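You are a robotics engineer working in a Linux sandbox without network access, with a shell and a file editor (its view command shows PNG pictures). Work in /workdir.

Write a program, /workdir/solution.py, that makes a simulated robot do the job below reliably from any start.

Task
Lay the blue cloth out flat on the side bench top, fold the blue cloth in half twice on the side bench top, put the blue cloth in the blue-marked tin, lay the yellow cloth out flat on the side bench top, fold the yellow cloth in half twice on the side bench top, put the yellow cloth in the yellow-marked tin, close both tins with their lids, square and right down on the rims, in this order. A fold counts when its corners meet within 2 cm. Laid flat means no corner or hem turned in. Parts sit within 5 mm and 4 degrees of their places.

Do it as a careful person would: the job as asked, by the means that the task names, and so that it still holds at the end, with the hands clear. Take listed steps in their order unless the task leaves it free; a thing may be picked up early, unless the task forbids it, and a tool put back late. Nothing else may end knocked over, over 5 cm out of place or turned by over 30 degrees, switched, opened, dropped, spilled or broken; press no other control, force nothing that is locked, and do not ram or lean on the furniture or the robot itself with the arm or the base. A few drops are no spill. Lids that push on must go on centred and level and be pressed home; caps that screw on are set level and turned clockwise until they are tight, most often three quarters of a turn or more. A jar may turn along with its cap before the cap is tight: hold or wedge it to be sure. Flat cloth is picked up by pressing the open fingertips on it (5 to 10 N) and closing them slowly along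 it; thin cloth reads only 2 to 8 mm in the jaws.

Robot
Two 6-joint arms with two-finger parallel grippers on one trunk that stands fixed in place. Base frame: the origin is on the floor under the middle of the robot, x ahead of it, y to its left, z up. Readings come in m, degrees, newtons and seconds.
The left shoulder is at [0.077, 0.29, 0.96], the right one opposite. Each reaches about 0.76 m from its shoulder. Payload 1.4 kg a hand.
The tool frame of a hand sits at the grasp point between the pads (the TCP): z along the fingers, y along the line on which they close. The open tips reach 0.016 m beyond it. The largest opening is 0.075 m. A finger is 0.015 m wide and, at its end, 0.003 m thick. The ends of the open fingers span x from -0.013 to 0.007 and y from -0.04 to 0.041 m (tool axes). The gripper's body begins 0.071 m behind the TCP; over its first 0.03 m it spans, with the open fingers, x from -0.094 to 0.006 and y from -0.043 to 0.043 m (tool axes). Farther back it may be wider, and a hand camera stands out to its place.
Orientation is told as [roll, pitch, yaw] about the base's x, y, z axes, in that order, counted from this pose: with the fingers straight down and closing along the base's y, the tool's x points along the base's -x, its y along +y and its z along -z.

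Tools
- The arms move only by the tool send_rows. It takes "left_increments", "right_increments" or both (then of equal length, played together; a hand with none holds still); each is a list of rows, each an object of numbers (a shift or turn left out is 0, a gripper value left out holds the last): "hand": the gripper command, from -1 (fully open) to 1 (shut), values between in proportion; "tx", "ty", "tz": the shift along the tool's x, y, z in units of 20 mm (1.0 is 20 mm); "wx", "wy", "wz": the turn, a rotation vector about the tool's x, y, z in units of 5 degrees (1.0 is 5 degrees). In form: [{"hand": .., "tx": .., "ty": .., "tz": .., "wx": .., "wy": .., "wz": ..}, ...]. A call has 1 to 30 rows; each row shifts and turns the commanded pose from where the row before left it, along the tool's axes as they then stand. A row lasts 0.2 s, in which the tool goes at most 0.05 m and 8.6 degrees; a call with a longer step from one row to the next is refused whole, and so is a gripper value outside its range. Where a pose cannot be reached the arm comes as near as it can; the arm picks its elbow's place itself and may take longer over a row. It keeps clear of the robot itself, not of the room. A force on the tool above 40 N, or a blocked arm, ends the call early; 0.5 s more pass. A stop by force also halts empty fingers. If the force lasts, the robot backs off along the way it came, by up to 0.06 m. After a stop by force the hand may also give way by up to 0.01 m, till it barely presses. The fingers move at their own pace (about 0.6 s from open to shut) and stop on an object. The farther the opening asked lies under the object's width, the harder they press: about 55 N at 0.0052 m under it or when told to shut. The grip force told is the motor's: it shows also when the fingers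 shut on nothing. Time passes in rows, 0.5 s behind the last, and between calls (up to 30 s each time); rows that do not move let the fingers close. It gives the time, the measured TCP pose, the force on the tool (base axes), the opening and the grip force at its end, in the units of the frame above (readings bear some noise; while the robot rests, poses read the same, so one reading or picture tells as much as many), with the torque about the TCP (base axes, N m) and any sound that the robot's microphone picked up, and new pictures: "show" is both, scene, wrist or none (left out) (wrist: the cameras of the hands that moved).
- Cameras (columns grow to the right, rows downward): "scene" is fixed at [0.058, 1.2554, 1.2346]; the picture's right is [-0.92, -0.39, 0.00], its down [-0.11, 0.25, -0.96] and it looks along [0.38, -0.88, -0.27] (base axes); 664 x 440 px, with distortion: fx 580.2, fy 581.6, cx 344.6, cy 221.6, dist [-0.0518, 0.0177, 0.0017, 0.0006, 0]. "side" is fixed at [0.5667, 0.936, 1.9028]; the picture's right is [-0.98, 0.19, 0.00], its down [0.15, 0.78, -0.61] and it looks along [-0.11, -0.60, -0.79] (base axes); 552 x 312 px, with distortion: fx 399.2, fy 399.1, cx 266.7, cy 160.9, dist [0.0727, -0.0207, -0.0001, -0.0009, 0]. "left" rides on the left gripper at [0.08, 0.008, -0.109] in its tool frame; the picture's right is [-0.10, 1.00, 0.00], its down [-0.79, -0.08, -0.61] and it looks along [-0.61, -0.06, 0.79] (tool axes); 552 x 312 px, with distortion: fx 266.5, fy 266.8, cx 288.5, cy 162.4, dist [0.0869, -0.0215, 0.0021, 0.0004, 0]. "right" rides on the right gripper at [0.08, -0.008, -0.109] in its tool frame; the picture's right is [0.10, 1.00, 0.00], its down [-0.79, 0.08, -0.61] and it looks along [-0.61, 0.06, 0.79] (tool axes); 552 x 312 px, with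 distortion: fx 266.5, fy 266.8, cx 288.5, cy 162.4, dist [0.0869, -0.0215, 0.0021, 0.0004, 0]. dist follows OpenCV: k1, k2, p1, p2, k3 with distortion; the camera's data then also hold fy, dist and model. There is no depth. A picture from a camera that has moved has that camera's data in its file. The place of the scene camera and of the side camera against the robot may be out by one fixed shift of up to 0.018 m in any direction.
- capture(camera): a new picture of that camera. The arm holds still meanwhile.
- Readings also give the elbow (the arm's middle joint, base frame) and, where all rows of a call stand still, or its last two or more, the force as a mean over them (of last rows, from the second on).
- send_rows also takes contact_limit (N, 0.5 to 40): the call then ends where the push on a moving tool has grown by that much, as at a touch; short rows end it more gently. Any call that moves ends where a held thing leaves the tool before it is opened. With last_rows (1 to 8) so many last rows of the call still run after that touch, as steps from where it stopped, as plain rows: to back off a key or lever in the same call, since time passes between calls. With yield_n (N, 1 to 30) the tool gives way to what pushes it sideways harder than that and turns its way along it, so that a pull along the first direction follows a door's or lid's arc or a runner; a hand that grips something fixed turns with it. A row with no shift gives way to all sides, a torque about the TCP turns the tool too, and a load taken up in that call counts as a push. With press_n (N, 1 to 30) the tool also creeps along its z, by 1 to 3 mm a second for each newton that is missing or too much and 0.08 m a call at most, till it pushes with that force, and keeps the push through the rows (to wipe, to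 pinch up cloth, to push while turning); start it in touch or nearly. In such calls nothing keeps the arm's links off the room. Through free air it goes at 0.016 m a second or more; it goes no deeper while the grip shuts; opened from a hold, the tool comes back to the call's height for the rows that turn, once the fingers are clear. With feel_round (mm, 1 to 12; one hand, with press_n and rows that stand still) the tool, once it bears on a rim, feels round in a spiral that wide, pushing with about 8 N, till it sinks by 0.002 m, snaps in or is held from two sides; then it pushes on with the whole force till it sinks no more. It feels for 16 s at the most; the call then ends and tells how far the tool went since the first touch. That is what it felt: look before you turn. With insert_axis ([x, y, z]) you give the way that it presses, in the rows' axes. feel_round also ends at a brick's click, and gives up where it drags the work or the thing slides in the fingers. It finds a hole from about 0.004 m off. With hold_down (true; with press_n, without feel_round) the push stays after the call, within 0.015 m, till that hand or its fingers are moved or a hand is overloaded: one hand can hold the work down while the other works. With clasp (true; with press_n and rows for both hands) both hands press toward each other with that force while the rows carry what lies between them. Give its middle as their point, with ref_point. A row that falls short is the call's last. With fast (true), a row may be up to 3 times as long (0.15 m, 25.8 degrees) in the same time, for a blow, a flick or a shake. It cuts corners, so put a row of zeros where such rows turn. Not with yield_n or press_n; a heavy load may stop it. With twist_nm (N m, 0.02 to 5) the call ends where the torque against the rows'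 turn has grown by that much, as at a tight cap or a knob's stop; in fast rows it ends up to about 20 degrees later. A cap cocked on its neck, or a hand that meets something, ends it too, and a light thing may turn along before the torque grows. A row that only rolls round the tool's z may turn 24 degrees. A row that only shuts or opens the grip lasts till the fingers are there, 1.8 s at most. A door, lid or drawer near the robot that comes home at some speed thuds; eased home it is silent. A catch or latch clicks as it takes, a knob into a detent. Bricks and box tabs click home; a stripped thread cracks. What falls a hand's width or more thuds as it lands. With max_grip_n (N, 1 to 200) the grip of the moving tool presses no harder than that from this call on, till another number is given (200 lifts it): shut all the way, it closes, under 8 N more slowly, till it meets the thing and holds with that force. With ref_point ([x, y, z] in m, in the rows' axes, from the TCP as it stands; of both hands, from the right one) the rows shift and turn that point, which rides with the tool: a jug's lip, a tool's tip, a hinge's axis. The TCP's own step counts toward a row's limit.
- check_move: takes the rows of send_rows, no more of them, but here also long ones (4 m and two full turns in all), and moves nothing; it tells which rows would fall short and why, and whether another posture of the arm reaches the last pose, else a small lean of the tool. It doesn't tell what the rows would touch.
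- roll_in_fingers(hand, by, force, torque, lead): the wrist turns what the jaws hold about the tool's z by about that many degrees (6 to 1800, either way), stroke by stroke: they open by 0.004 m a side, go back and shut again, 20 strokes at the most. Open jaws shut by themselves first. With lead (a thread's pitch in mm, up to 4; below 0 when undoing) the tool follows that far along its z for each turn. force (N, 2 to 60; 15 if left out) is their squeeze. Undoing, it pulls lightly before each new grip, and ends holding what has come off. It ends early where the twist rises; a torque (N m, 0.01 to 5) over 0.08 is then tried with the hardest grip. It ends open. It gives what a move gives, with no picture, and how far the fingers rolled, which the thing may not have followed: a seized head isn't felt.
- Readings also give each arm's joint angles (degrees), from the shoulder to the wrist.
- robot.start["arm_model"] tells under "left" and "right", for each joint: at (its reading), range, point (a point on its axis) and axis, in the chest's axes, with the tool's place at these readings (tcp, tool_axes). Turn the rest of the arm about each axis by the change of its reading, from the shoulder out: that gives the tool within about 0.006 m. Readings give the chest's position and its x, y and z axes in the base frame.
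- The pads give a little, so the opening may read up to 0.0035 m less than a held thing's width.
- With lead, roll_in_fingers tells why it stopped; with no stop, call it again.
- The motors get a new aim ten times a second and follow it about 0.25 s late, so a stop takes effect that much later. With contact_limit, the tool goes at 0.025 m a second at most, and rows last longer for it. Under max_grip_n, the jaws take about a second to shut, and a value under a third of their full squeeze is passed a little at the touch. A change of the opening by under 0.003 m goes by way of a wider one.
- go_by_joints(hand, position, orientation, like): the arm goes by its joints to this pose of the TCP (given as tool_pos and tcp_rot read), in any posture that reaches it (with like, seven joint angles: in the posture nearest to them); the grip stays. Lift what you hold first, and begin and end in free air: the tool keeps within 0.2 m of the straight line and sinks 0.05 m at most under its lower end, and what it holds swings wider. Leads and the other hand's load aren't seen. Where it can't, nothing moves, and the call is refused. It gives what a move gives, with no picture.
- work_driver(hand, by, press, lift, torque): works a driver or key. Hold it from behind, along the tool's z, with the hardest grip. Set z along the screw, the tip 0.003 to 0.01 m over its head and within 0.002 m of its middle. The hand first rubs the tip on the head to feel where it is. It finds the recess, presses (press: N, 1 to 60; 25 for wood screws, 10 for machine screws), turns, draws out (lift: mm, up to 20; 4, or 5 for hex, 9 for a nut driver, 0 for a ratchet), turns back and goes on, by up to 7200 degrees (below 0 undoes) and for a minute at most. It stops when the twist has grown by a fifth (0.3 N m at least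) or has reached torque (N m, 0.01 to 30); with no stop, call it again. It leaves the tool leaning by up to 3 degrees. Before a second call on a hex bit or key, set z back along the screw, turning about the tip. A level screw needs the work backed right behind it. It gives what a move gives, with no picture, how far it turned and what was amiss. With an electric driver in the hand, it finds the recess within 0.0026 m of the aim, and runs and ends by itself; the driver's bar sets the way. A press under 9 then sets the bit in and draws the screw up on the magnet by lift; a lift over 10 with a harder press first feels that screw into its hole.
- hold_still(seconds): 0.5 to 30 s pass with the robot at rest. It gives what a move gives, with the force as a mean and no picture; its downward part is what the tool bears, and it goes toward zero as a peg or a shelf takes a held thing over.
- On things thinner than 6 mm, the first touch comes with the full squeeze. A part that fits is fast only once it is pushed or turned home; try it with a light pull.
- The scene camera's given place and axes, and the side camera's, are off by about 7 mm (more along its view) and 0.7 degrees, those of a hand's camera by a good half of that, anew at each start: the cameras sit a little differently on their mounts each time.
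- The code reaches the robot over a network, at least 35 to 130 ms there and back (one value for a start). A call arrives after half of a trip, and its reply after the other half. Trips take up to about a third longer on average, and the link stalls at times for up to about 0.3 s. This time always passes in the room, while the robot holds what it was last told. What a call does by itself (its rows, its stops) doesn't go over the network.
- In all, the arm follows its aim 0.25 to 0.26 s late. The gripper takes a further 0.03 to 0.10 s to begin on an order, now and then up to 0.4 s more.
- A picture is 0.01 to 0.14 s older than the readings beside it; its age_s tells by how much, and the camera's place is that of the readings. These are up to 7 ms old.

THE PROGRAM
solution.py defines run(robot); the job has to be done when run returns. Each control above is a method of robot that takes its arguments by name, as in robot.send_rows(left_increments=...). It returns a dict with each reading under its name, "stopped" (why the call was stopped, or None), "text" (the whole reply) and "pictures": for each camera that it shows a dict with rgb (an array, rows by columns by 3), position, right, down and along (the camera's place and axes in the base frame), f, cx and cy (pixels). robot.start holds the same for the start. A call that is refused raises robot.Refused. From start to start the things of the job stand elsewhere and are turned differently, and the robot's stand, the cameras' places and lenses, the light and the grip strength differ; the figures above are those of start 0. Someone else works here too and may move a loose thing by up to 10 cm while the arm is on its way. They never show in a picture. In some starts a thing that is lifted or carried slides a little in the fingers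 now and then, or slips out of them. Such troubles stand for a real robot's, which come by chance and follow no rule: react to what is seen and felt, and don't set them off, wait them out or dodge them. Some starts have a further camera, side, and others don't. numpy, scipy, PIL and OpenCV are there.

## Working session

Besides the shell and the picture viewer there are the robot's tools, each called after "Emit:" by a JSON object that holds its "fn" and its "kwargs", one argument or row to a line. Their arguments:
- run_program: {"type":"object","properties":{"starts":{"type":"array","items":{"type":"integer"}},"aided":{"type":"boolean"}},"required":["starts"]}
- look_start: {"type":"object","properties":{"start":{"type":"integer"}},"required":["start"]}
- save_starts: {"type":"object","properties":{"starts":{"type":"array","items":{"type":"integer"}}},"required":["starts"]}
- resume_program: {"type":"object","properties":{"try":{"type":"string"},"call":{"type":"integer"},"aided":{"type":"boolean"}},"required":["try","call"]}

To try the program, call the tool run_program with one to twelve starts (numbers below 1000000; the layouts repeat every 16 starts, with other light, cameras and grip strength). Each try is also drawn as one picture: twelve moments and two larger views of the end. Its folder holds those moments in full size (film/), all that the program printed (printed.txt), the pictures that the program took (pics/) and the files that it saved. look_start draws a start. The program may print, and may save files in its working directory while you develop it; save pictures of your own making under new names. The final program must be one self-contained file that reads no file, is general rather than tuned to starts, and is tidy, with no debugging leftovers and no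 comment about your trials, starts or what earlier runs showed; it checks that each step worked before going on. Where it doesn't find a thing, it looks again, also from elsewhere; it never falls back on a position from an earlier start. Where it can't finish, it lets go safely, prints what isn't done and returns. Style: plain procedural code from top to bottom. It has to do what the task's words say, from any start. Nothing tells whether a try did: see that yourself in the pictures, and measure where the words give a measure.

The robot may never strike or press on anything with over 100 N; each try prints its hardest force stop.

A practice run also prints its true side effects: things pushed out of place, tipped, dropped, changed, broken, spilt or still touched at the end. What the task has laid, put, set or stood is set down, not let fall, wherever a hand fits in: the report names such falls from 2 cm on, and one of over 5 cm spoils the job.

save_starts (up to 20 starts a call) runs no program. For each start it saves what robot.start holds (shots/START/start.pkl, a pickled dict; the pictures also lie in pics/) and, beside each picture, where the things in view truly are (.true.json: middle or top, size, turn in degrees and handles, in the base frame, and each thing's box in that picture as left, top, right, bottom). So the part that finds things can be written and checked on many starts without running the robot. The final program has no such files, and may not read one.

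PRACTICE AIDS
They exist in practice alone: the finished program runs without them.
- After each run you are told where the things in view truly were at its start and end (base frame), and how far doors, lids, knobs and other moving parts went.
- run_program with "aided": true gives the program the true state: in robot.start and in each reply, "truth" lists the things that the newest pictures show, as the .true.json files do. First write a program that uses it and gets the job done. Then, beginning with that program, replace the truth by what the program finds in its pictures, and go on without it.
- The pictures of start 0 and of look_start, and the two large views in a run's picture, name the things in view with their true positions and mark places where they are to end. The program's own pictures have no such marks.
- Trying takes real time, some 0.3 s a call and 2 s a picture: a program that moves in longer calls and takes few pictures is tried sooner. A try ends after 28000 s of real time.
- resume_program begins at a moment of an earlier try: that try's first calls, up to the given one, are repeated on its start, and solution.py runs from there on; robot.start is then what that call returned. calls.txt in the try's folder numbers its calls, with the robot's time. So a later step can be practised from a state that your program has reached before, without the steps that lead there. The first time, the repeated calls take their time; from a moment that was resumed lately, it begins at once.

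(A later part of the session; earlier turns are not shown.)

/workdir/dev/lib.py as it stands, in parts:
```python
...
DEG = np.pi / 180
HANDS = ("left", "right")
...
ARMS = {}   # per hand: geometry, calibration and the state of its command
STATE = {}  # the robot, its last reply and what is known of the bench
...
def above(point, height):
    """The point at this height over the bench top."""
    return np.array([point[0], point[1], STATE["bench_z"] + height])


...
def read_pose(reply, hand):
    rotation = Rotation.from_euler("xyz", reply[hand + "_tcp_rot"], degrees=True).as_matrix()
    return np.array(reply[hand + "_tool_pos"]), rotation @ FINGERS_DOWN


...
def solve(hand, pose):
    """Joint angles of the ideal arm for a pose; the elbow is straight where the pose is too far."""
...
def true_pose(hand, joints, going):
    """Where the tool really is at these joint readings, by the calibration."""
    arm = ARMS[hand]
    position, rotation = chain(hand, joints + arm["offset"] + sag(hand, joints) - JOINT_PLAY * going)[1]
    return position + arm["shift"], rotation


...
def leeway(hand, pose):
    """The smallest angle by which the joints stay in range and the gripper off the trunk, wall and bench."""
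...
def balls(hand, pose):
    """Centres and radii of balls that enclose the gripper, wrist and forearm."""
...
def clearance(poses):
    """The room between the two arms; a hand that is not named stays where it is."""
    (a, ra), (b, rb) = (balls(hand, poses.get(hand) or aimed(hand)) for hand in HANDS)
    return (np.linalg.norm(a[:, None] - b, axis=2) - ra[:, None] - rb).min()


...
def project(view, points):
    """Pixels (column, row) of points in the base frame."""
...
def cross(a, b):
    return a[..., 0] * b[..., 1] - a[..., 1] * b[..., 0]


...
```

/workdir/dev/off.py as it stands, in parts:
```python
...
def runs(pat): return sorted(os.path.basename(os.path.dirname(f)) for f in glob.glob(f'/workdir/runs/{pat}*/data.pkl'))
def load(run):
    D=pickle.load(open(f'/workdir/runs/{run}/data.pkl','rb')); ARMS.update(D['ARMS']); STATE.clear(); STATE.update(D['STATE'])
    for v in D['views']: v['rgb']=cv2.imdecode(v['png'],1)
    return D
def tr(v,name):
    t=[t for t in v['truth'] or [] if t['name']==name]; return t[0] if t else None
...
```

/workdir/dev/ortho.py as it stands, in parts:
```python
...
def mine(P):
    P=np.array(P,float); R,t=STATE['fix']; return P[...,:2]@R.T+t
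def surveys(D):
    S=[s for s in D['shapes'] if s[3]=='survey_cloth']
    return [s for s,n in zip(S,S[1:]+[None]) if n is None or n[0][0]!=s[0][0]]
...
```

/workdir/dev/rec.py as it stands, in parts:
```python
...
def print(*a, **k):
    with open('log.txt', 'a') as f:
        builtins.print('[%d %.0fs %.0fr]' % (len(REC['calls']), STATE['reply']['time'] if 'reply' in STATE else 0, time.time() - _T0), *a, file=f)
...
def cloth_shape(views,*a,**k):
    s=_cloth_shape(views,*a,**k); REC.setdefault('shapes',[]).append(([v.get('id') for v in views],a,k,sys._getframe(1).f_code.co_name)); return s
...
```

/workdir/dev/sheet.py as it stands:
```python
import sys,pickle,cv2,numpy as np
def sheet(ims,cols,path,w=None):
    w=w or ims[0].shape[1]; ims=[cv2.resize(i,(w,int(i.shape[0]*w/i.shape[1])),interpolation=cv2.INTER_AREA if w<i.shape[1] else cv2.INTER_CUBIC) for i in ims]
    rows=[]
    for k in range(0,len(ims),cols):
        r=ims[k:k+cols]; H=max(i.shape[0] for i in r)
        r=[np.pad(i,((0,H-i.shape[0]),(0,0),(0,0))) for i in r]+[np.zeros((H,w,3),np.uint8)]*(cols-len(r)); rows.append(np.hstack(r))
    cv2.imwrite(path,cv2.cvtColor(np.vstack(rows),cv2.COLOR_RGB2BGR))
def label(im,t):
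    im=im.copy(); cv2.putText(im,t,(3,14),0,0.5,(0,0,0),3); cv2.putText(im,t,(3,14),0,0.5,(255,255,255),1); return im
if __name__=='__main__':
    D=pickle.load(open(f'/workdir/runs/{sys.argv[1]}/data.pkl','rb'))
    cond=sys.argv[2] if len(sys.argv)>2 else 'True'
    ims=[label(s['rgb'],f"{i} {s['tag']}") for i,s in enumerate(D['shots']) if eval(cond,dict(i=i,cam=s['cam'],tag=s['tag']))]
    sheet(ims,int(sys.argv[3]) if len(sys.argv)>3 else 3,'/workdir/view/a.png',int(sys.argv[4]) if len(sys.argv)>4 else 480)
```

View /workdir/view/a.png

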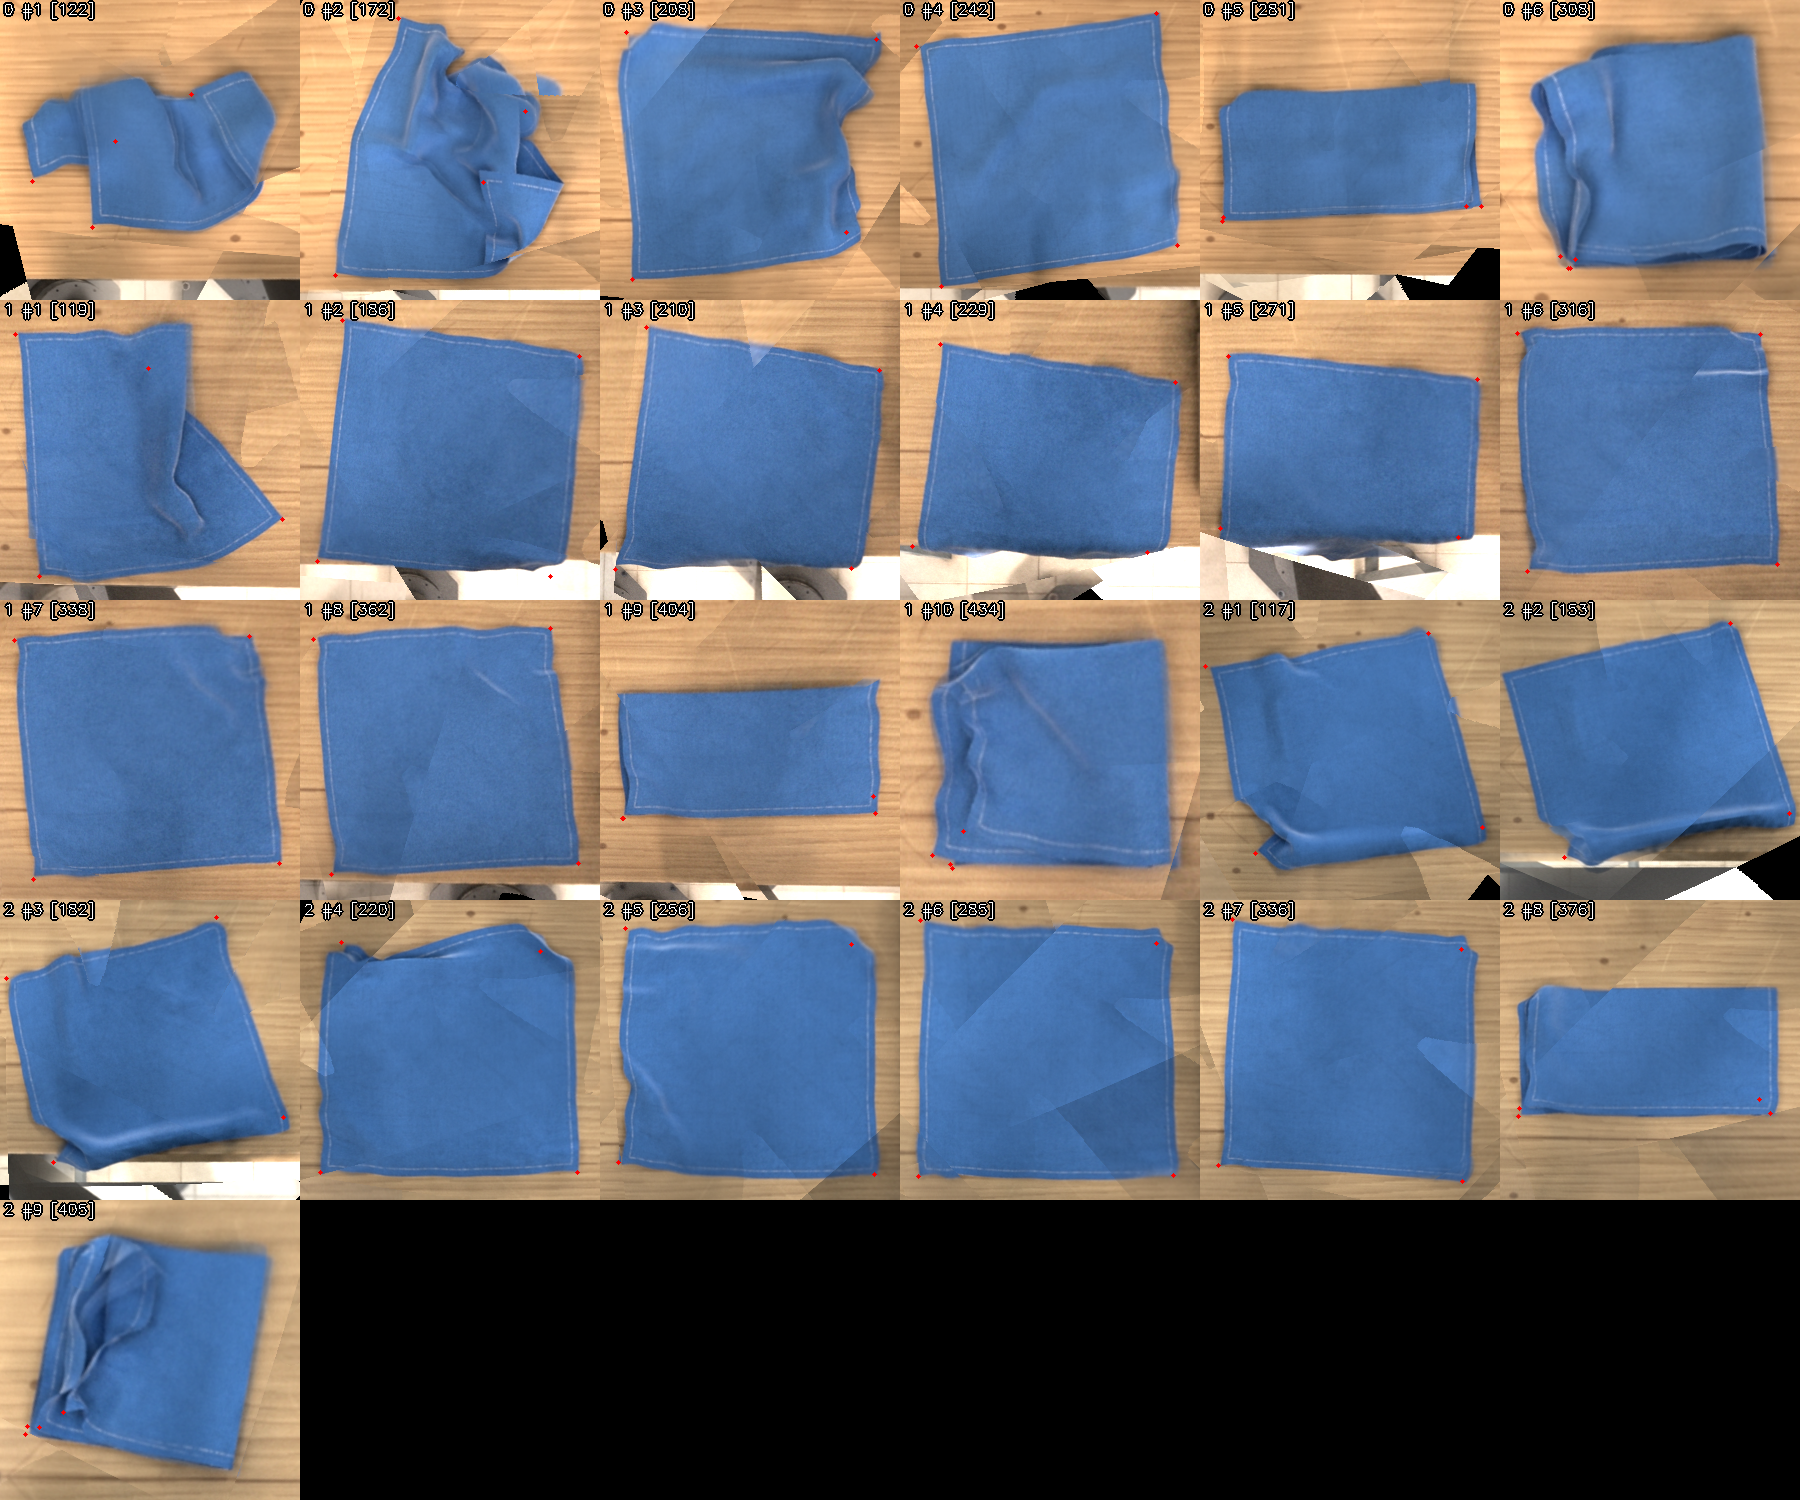

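```bash
cd /workdir/dev; cat off.py zoom.py; python3 - <<'E'
from off import *
D=load('056_start0')
print([(v['id'],v['hand'],v['tag'][-14:]) for v in D['views'] if v['call']>260])
E
```

```text
import sys,glob,pickle,os; sys.path.insert(0,'/workdir/dev')
import lib; from lib import *
from sheet import sheet,label
np.set_printoptions(precision=3,suppress=True,linewidth=200)
def runs(pat): return sorted(os.path.basename(os.path.dirname(f)) for f in glob.glob(f'/workdir/runs/{pat}*/data.pkl'))
def load(run):
    D=pickle.load(open(f'/workdir/runs/{run}/data.pkl','rb')); ARMS.update(D['ARMS']); STATE.clear(); STATE.update(D['STATE'])
    for v in D['views']: v['rgb']=cv2.imdecode(v['png'],1)
    return D
def tr(v,name):
    t=[t for t in v['truth'] or [] if t['name']==name]; return t[0] if t else None
if __name__=='__main__':
    ims=[]
    for r in (runs(sys.argv[1][:-1]) if sys.argv[1][-1]=='*' else sys.argv[1].split(',')):
        D=load(r); cond=sys.argv[2] if len(sys.argv)>2 else 'True'
        ims+=[label(s['rgb'],f"{r[4:]} {i} {s['tag'][-30:]}") for i,s in enumerate(D['views']) if eval(cond,dict(i=i,n=len(D['views']),cam=s['hand'],tag=s['tag'],call=s['call']))]
    sheet(ims,int(sys.argv[3]) if len(sys.argv)>3 else 3,'/workdir/view/a.png',int(sys.argv[4]) if len(sys.argv)>4 else 480)
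from off import *
ims=[]
for r in (runs(sys.argv[1][:-1]) if sys.argv[1][-1]=='*' else sys.argv[1].split(',')):
    D=load(r)
    for i,v in enumerate(D['views']):
        if eval(sys.argv[2],dict(i=i,tag=v['tag'],cam=v['hand'],n=len(D['views']),call=v['call'])):
            col=v.get('colour') or STATE.get('colour','blue'); b=blobs(opened(tint(v,col),3),50)
            if not b: continue
            rr,cc=np.nonzero(b[0]); h=max(np.ptp(rr),np.ptp(cc))//2+15; a,c=(rr.min()+rr.max())//2,(cc.min()+cc.max())//2
            im=np.pad(v['rgb'],((h,h),(h,h),(0,0)))[a:a+2*h,c:c+2*h].astype(float); im=im*200/np.percentile(v['rgb'][b[0]].max(1),80)
            ims.append(label(cv2.resize(np.clip(im,0,255).astype(np.uint8),(400,400),interpolation=cv2.INTER_CUBIC),f"{r[:3]} {r[9:]} {i} "+v['tag'][-14:]))
sheet(ims,int(sys.argv[3]),'/workdir/view/a.png',int(sys.argv[4]))
[(73, 'scene', 'hang'), (74, 'scene', 'laid'), (75, 'scene', 'fold1'), (76, 'left', 'cloth/views_of'), (77, 'left', 'cloth/views_of'), (78, 'left', 'cloth/views_of'), (79, 'left', 'cloth/views_of'), (80, 'left', 'cloth/views_of'), (81, 'left', 'pinch/approach'), (82, 'left', 'fold/lift_edge'), (83, 'scene', 'lifted'), (84, 'scene', 'over'), (85, 'scene', 'fold2'), (86, 'left', 'cloth/views_of'), (87, 'left', 'cloth/views_of'), (88, 'left', 'cloth/views_of'), (89, 'left', 'cloth/views_of'), (90, 'left', 'cloth/views_of'), (91, 'right', 'pinch/approach'), (92, 'right', 'stow/lift_edge'), (93, 'scene', 'lifted'), (94, 'scene', 'hang'), (95, 'right', '/chain_of/stow'), (96, 'scene', 'in'), (97, 'right', '/chain_of/stow'), (98, 'scene', 'stowed'), (99, 'right', 'in_of/views_of'), (100, 'right', 'in_of/views_of'), (101, 'right', 'in_of/views_of')]
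```

```bash
cd /workdir/dev; python3 zoom.py 056_start0,056_start1,056_start2 "n-i in (20,19,18,15,14,11,10,8,7,5,3,2)" 6 280
```

```text
(no output)
```

View /workdir/view/a.png

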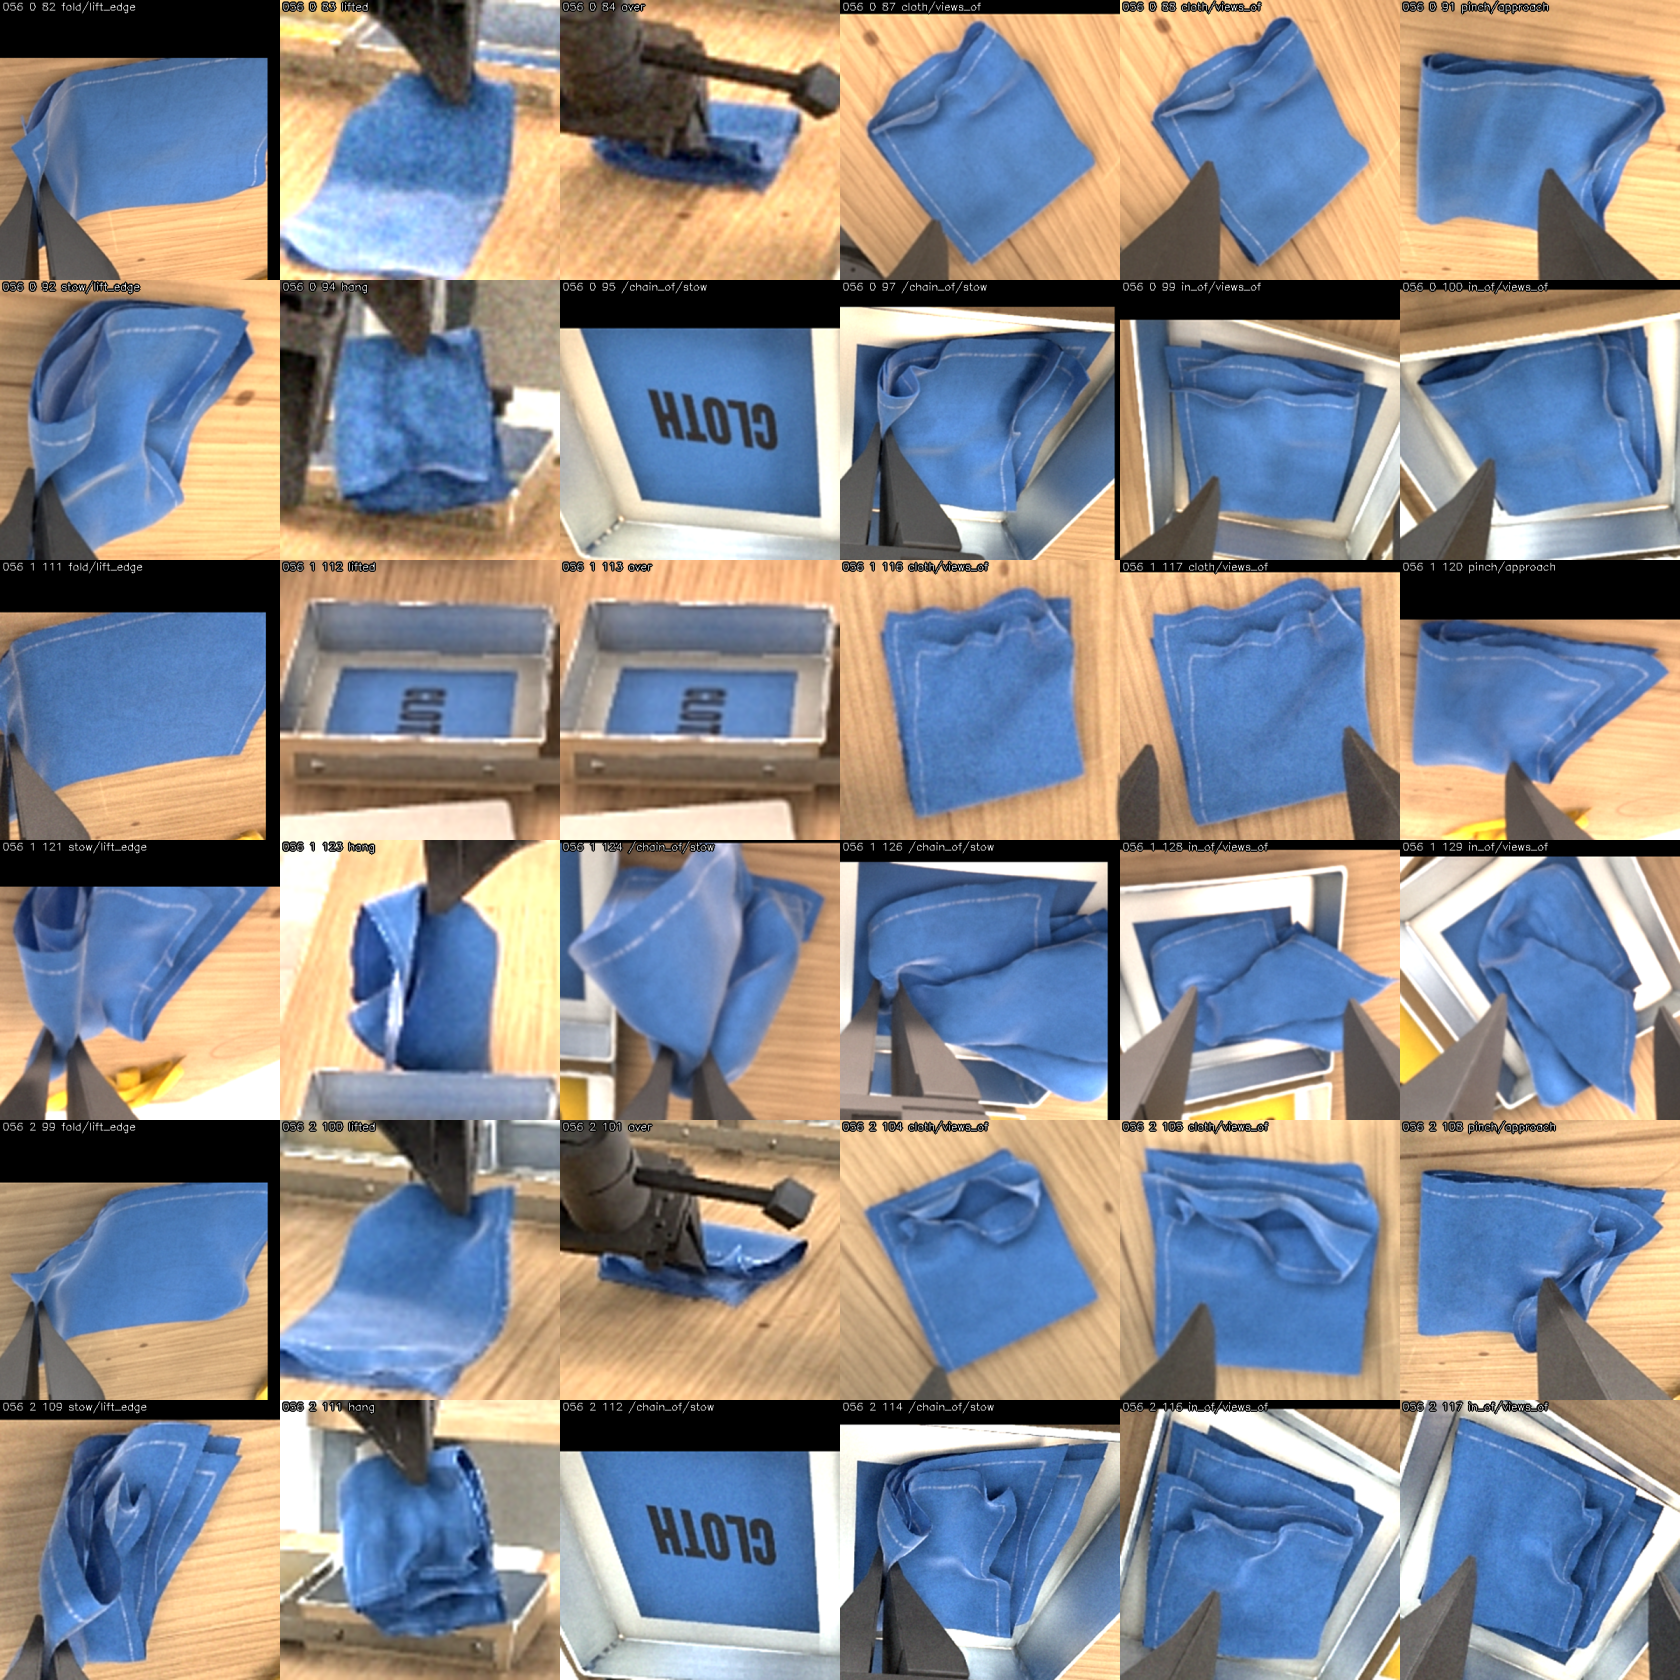

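```bash
cd /workdir/dev; python3 ortho.py '056:3,4,7' "i>=2" 6 280
```

```text
(no output)
```

View /workdir/view/a.png

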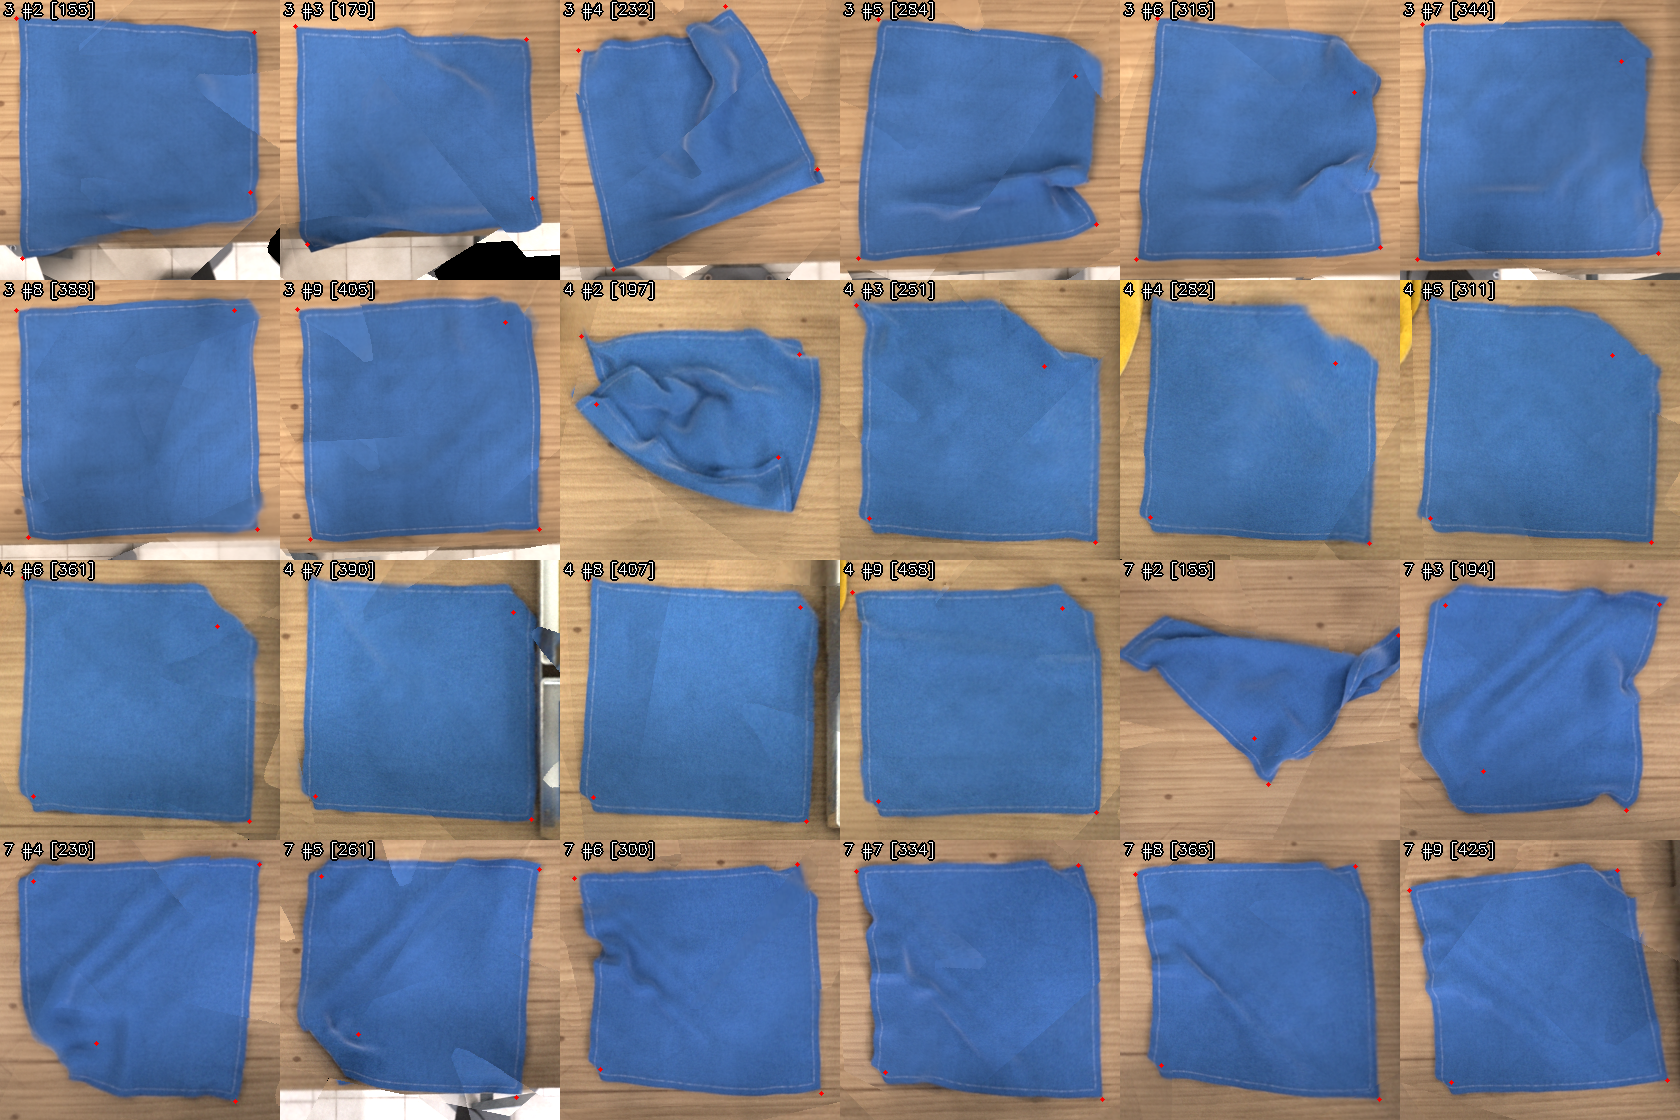

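```bash
cd /workdir/dev; cat calls.py; python3 calls.py 056_start6 right 206-213; python3 calls.py 056_start6 left 209-211; echo; python3 calls.py 056_start2 right 304-308; echo;  python3 calls.py 056_start7 right 382-385; echo; python3 calls.py 056_start5 left 481-483
```

```text
from off import *
D=load(sys.argv[1]); h=sys.argv[2]
for rng in sys.argv[3].split(','):
    a,b=map(int,rng.split('-'))
    for i in range(a,b+1):
        c=D['calls'][i-1]; o=c['out']
        if c['name']!='capture': print(i,'/'.join(c['by'][-3:]),np.round(np.array(o[h+'_tool_pos'])*1e3).astype(int).tolist(),np.round(o[h+'_contact_force']).astype(int).tolist(),o[h+'_finger_gap'],o[h+'_gripper_force'],(o['stopped'] or '')[11:],o.get('sound',''))
    print()
207 <genexpr>/approach/play [454, -35, 786] [-1, 0, 8] 0.0338 0.7  
208 settle/move/play [456, -38, 780] [-5, 0, 14] 0.034 1.7  
209 settle/move/play [452, -42, 777] [-2, 2, 21] 0.0342 1.4  
210 settle/move/play [451, -43, 776] [-4, 2, 24] 0.0344 2.8  
211 pinch/shut_on/play [454, -38, 775] [1, 0, 5] 0.0338 0.7 row 4 (right hand): the arm was blocked (hand on the other arm); the commanded pose is now the measured one 
213 pinch/shut_on/play [443, -56, 748] [0, -1, 2] 0.0 1.4 row 4 (right hand): the force on the tool passed its limit at 40 N (the readings are from after the stop); the commanded pose is now the measured one 

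209 settle/move/play [424, 139, 747] [4, -4, -6] 0.0013 49.7  
210 settle/move/play [424, 140, 747] [6, -5, -6] 0.0013 49.6  
211 pinch/shut_on/play [423, 141, 747] [2, -1, 4] 0.0013 49.8 row 4 (right hand): the arm was blocked (hand on the other arm); the commanded pose is now the measured one 


304 settle/move/play [304, -77, 764] [3, 1, -1] 0.0338 0.0  
305 pinch/shut_on/play [302, -75, 746] [0, 0, 10] 0.0 40.5  
307 shut_on/move/play [306, -73, 761] [0, 0, -1] 0.0 39.9  
308 pinch/shut_on/play [307, -76, 747] [0, 0, 3] 0.0138 0.0 row 4 (right hand): the force on the tool passed its limit at 40 N (the readings are from after the stop); the commanded pose is now the measured one 


382 pinch/shut_on/play [298, -87, 746] [-1, -1, 10] 0.0 46.4  
384 shut_on/move/play [301, -85, 762] [0, -1, -2] 0.0 46.0  
385 pinch/shut_on/play [302, -91, 747] [0, -1, 4] 0.0008 0.3 row 3 (right hand): the force on the tool passed its limit at 40 N (the readings are from after the stop); the commanded pose is now the measured one 


482 shut_on/move/play [305, 152, 761] [0, 1, -1] 0.0 34.5  
483 pinch/shut_on/play [302, 154, 747] [1, 0, 3] 0.0139 0.1 row 4 (left hand): the force on the tool passed its limit at 40 N (the readings are from after the stop); the commanded pose is now the measured one 
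```

```bash
cd /workdir; grep -h -B1 "out of reach" runs/056_start{1,5,7}/log.txt | cut -c1-260 | head -20; cd dev; python3 calls.py 056_start5 right 104-107,136-137,330-333; python3 calls.py 056_start5 left 104-107,330-333;  python3 calls.py 056_start1 left 241-242;  python3 calls.py 056_start1 right 241-242; python3 calls.py 056_start7 right 93-94; python3 calls.py 056_start7 left 93-94
```

```text
[241 499s 1102r]    follow [-29  19] 0.92
[242 499s 1106r]    >> right hand out of reach, approached as far as the arm can: row 1 (row 1: the arm would meet the other arm; short by 0.02 m and 1.0 degrees)
[242 501s 1106r] move cut short: out of reach
[247 512s 1143r]   pinch right [0.43 0.18] yaw 94 lean 42 corner 0 off 11 gap 0.0 tilt 0.5 outer 0,0.9 inner 0,0.9 F 1,6 T 0.09
[250 522s 1178r]    >> right hand out of reach, approached as far as the arm can: row 3 (row 3: the arm would meet the other arm; short by 0.009 m and 0.0 degrees)
[250 523s 1178r] move cut short: out of reach
[251 523s 1180r]    >> right hand out of reach, approached as far as the arm can: row 1 (row 1: the arm would meet the other arm; short by 0.046 m and 2.0 degrees)
[251 524s 1180r] move cut short: out of reach
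[255 527s 1196r]    >> right hand out of reach, approached as far as the arm can: row 2 (row 2: the arm would meet the other arm; short by 0.013 m and 1.0 degrees)
[255 529s 1196r] move cut short: out of reach
--
[102 214s 379r]   pinch left [0.29 0.33] yaw 54 lean 0 corner 3 off 18 gap 2.0 tilt 1.9 outer 6,2.2 inner 8,2.3 F -1,11 T 0.06
[106 222s 413r]    >> right hand out of reach, approached as far as the arm can: row 5 (row 5: the arm would meet the robot's body; short by 0.005 m and 4.0 degrees)
[106 223s 413r] move cut short: out of reach
--
[133 268s 496r]   pinch left [0.3  0.35] yaw 56 lean 0 corner 3 off 11 gap 1.8 tilt 1.7 outer 5,2.4 inner 7,2.4 F -0,17 T 0.12
[137 276s 531r]    >> right hand out of reach, approached as far as the arm can: row 5 (row 5: the arm would meet the robot's body; short by 0.005 m and 6.0 degrees)
[137 278s 531r] move cut short: out of reach
--
[164 326s 610r]   pinch left [0.29 0.36] yaw 58 lean 0 corner 3 off 13 gap 2.0 tilt 1.5 outer 4,2.0 inner 6,2.1 F -1,17 T 0.01
104 pinch_in_turn/carry/play [310, -398, 948] [-1, 1, -1] 0.075 0.1  
105 approach/travel/play [308, 198, 828] [-2, -4, 0] 0.075 0.1  
106 approach/move/play [297, 183, 803] [1, 2, -2] 0.075 0.1  
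107 set_down/carry/play [297, 186, 805] [1, 2, -2] 0.075 0.2  

136 approach/travel/play [299, 178, 820] [-2, -4, 1] 0.075 0.1  
137 approach/move/play [296, 172, 805] [2, 4, -1] 0.075 0.0  

330 settle/move/play [236, -30, 762] [-2, -1, 0] 0.0345 0.1  
331 pinch/shut_on/play [235, -34, 747] [0, 0, 5] 0.0345 0.1  
333 pinch/shut_on/play [238, -32, 746] [-1, 0, 3] 0.0 39.9  

104 pinch_in_turn/carry/play [303, 324, 756] [0, 0, 5] 0.002 58.2  
105 approach/travel/play [302, 321, 756] [-1, 0, 3] 0.002 58.0  
106 approach/move/play [302, 321, 756] [-1, 0, 4] 0.002 57.8  
107 set_down/carry/play [306, 323, 767] [-1, 0, 0] 0.002 57.9  

330 settle/move/play [271, 100, 750] [0, 1, 5] 0.0016 58.0  
331 pinch/shut_on/play [271, 100, 750] [-1, 1, 5] 0.0016 58.1  
333 pinch/shut_on/play [271, 100, 750] [1, 1, 4] 0.0016 58.1  

242 <genexpr>/approach/play [275, 167, 749] [1, -1, -2] 0.0017 50.6  

242 <genexpr>/approach/play [437, 145, 816] [0, 0, 0] 0.0342 0.0  

93 approach/travel/play [324, 238, 840] [-3, -4, 0] 0.075 0.2  
94 approach/move/play [303, 218, 810] [1, 1, 0] 0.075 0.1  

93 approach/travel/play [280, 394, 749] [-1, -2, 0] 0.0015 59.9  
94 approach/move/play [281, 394, 749] [-2, -1, 1] 0.0015 60.1  
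```

```bash
cd /workdir; cat runs/04[7]*/log.txt runs/056*/log.txt | grep ">>.*out of reach" | sed 's/.*>> //; s/row [0-9]*//g; s/; short.*//; s/ out of reach, approached as far as the arm can//' | sort | uniq -c; cd dev; python3 - <<'E'
from off import *
for run,calls in (('056_start6',[206,207,210]),('056_start1',[242,250,255]),('056_start5',[106,137,331,391]),('056_start7',[94])):
    D=load(run)
    for i in calls:
        c=D['calls'][i-1]
        if c['name']=='capture': c=D['calls'][i-2]
        o=c['out']; P={h:read_pose(o,h) for h in HANDS}; T={h:true_pose(h,solve(h,P[h]),0) for h in HANDS}
        (a,ra),(b,rb)=(balls(h,T[h]) for h in HANDS); d=np.linalg.norm(a[:,None]-b,axis=2)-ra[:,None]-rb; k=np.unravel_index(d.argmin(),d.shape)
        print(run,i,'clear true %.0f read %.0f cmd %.0f'%(clearance(T)*1e3,clearance(P)*1e3,clearance(c['cmd'])*1e3),[int(x) for x in k],'leeway',[round(leeway(h,T[h])/DEG,1) for h in HANDS],[np.round(o[h+'_tcp_rot']).tolist() for h in HANDS],np.round(solve('right',c['cmd']['right'])/DEG))
print(ARMS['right']['base'],ARMS['right']['links'])
E
grep -h "^\[331\|^\[391" ../runs/056_start5/log.txt | cut -c1-220
```

```text
      2 left hand:  (: the arm would meet the other arm
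      2 left hand:  (: the arm would meet the robot's body
     11 right hand:  (: the arm would meet the other arm
     16 right hand:  (: the arm would meet the robot's body
056_start6 206 clear true 72 read 74 cmd 73 [4, 3] leeway [np.float64(8.6), np.float64(17.4)] [[-8.0, -7.0, -40.0], [2.0, 2.0, 58.0]] [ 29.  47.  63.  70.  -1. -29.]
056_start6 207 clear true 8 read 10 cmd 9 [4, 3] leeway [np.float64(8.0), np.float64(-10.0)] [[-8.0, -5.0, -40.0], [3.0, -2.0, 58.0]] [ 35.  69.  36.  80.  -3. -22.]
056_start6 210 clear true 5 read 8 cmd 10 [4, 3] leeway [np.float64(7.8), np.float64(-8.4)] [[-5.0, -4.0, -40.0], [3.0, -1.0, 57.0]] [ 34.  71.  32.  82.  -1. -23.]
056_start1 242 clear true 31 read 26 cmd 11 [11, 3] leeway [np.float64(0.8), np.float64(12.3)] [[-7.0, -8.0, 46.0], [-7.0, -46.0, 101.0]] [ 49.  62.  55.  28. -28. -38.]
056_start1 250 clear true 18 read 7 cmd -3 [11, 3] leeway [np.float64(0.7), np.float64(7.5)] [[-7.0, -8.0, 46.0], [-5.0, -44.0, 100.0]] [ 48.  55.  53.  35. -31. -42.]
056_start1 255 clear true 20 read 18 cmd -4 [11, 3] leeway [np.float64(0.6), np.float64(17.5)] [[-7.0, -8.0, 46.0], [-4.0, -44.0, 99.0]] [ 48.  57.  50.  41. -28. -38.]
056_start5 106 clear true 92 read 89 cmd 122 [9, 1] leeway [np.float64(4.9), np.float64(-1.5)] [[-14.0, 23.0, 51.0], [10.0, -51.0, 28.0]] [ 70.  47. 106. -36.  23.  27.]
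056_start5 137 clear true 78 read 78 cmd 121 [9, 1] leeway [np.float64(6.6), np.float64(-1.4)] [[-5.0, 15.0, 55.0], [10.0, -44.0, 28.0]] [ 69.  47. 110. -44.  20.  28.]
056_start5 331 clear true 16 read 36 cmd 54 [9, 9] leeway [np.float64(5.2), np.float64(-0.4)] [[-10.0, 15.0, 29.0], [-2.0, 2.0, -48.0]] [ 47.  36. 110.  39.  -0.  95.]
056_start5 391 clear true 25 read 43 cmd 63 [9, 9] leeway [np.float64(4.8), np.float64(0.2)] [[-15.0, 21.0, 34.0], [-2.0, -1.0, -46.0]] [51. 41. 99. 46.  1. 97.]
056_start7 94 clear true 87 read 92 cmd 114 [9, 1] leeway [np.float64(6.4), np.float64(-1.8)] [[-9.0, 6.0, 67.0], [29.0, -58.0, 7.0]] [ 72.  51. 100. -40.  28.  34.]
[ 0.06 -0.3   0.96] [0.019986495440671936, np.float64(0.26403026341690455), np.float64(0.25229344026351536), np.float64(0.07407052421092931)]
[331 662s 1409r]    >> right hand out of reach, approached as far as the arm can: row 6 (row 6: the arm would meet the robot's body; short by 0.007 m and 1.0 degrees)
[331 664s 1409r] move cut short: out of reach
[391 766s 1634r]    >> right hand out of reach, approached as far as the arm can: row 6 (row 6: the arm would meet the robot's body; short by 0.005 m and 1.0 degrees)
[391 768s 1634r] move cut short: out of reach
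```

View /workdir/start0/pics/000_scene.png

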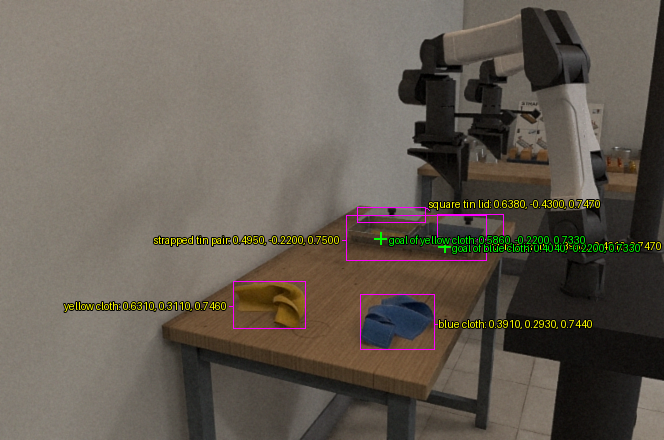

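```bash
cd /workdir/dev; cat > tucks.py <<'E'
from ortho import *
for r in sum([runs(p) for p in sys.argv[1:]],[]):
    D=load(r); out=[]
    if 'fix' not in STATE: continue
    last=0
    for s in surveys(D):
        V=[D['views'][i] for i in s[0]]; col=s[1][0]
        if 'lay_flat' not in V[-1]['tag']: continue
        t=[x for x in (tr(v,col+' cloth') for v in V) if x]
        by={b for c in D['calls'][last:V[-1]['call']] for b in c['by']}; last=V[-1]['call']
        act='S' if 'spread' in by else 'D' if 'draw_out' in by else 'm' if by&{'smooth_corner','stroke'} else '-'
        if not t: continue
        if t[-1]['lies_open']<.75: out.append(act); continue
        sh=cloth_shape(V,*s[1],**s[2]); c=mine(t[-1]['own_corners'])
        d=[cv2.pointPolygonTest((sh['outline']*1e3).astype(np.float32),tuple(p*1e3),True) for p in c]
        face='+' if cross(c[1]-c[0],c[2]-c[1])>0 else '-'
        out.append('%s%s%d(%s)'%(act,face,t[-1]['lies_open']*100,','.join('%d'%x if x>2.5 else '' for x in d)))
    print(r,' '.join(out))
E
time python3 tucks.py 047 056
```

```text
047_start0 - - S S-94(,,,)
047_start1 - S-83(,27,,) S-91(,,,) S-94(,,,)
047_start10 - S - S-84(,,,) S-94(,,,)
047_start11 - S-94(,,,) S-97(,,,) --94(,,,) S-90(,,,) S-95(,,,)
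047_start3 - S-83(,,,) S-90(,,3,) --89(,,,) S-91(,,,) --89(,,,) S-91(,,3,)
047_start4 - - S S-93(,,,)
047_start5 - S S-86(,,,) S-89(,,,) --90(,,,4) --95(,,,)
047_start6 - S-94(,,,) S-92(,,,) S-90(,,,) S-95(,,,)
047_start7 - S S-78(,6,,) S-84(,8,,) S-92(,,,) S-87(,13,,) S-84(,9,,)
047_start8 - S - S-77(,,29,) S-78(,,12,) S-83(,,,) S-93(,,,)
056_start0 - - S S-84(,11,,) m-97(,,,)
056_start1 - S S-94(,,,) m-89(,,2,) m-79(,,,) - S-94(,,,) m-95(,,,) m-96(,,,)
056_start2 - S-84(,,3,) m-85(,,5,) m-84(,,3,) S-89(,8,,) m-94(,6,,) m-98(,6,,) S-98(,8,,)
056_start3 - S-83(,,3,) m-87(,,4,) m-83(,,4,) --79(,,,) S-83(,,22,) m-86(,,18,) m-89(,,27,) S-94(,,10,) m-95(,,18,)
056_start4 - S S S-89(,19,,3) m-93(,23,,3) m-94(,23,,) S-94(,18,,3) m-97(,17,,2) m-99(,8,,3) S-95(,15,,3)
056_start5 - - - - - S S S - S
056_start6 - S-95(,,9,) m-85(,,,3) m-78(,,,10) --77(,,,5) m - - - -
056_start7 - - S S-81(39,8,,) m-86(31,6,,) m-89(34,7,,2) S-91(,,,) m-93(,2,,) m-90(,3,,) --91(,3,,)
real	0m14.204s
user	0m14.411s
sys	0m0.571s
```

```bash
cd /workdir/dev; cat > corner.py <<'E'
from ortho import *
# corner.py run:survey:own_corner ...  -> closest raw views of that corner
ims=[]
for a in sys.argv[1:]:
    r,i,k=a.split(':'); D=load(r[:3]+'_start'+r[4:]); s=surveys(D)[int(i)]; V=[D['views'][j] for j in s[0]]
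    t=[x for x in (tr(v,s[1][0]+' cloth') for v in V) if x][-1]; p=above(mine(t['own_corners'])[int(k)],0)
    V=[v for v in V if 20<project(v,p)[0]<530 and 20<project(v,p)[1]<290]
    for v in sorted(V,key=lambda v:np.linalg.norm(v['place']-p))[:2]:
        im=cv2.getRectSubPix(v['rgb'],(70,70),tuple(map(float,project(v,p))))
        ims.append(label(cv2.resize(im,(280,280),interpolation=cv2.INTER_CUBIC),a))
sheet(ims,6,'/workdir/view/a.png',210)
E
python3 corner.py 056_4:3:3 056_4:8:3 056_4:8:1 056_2:6:1 056_7:3:1 056_7:8:1
```

```text
(no output)
```

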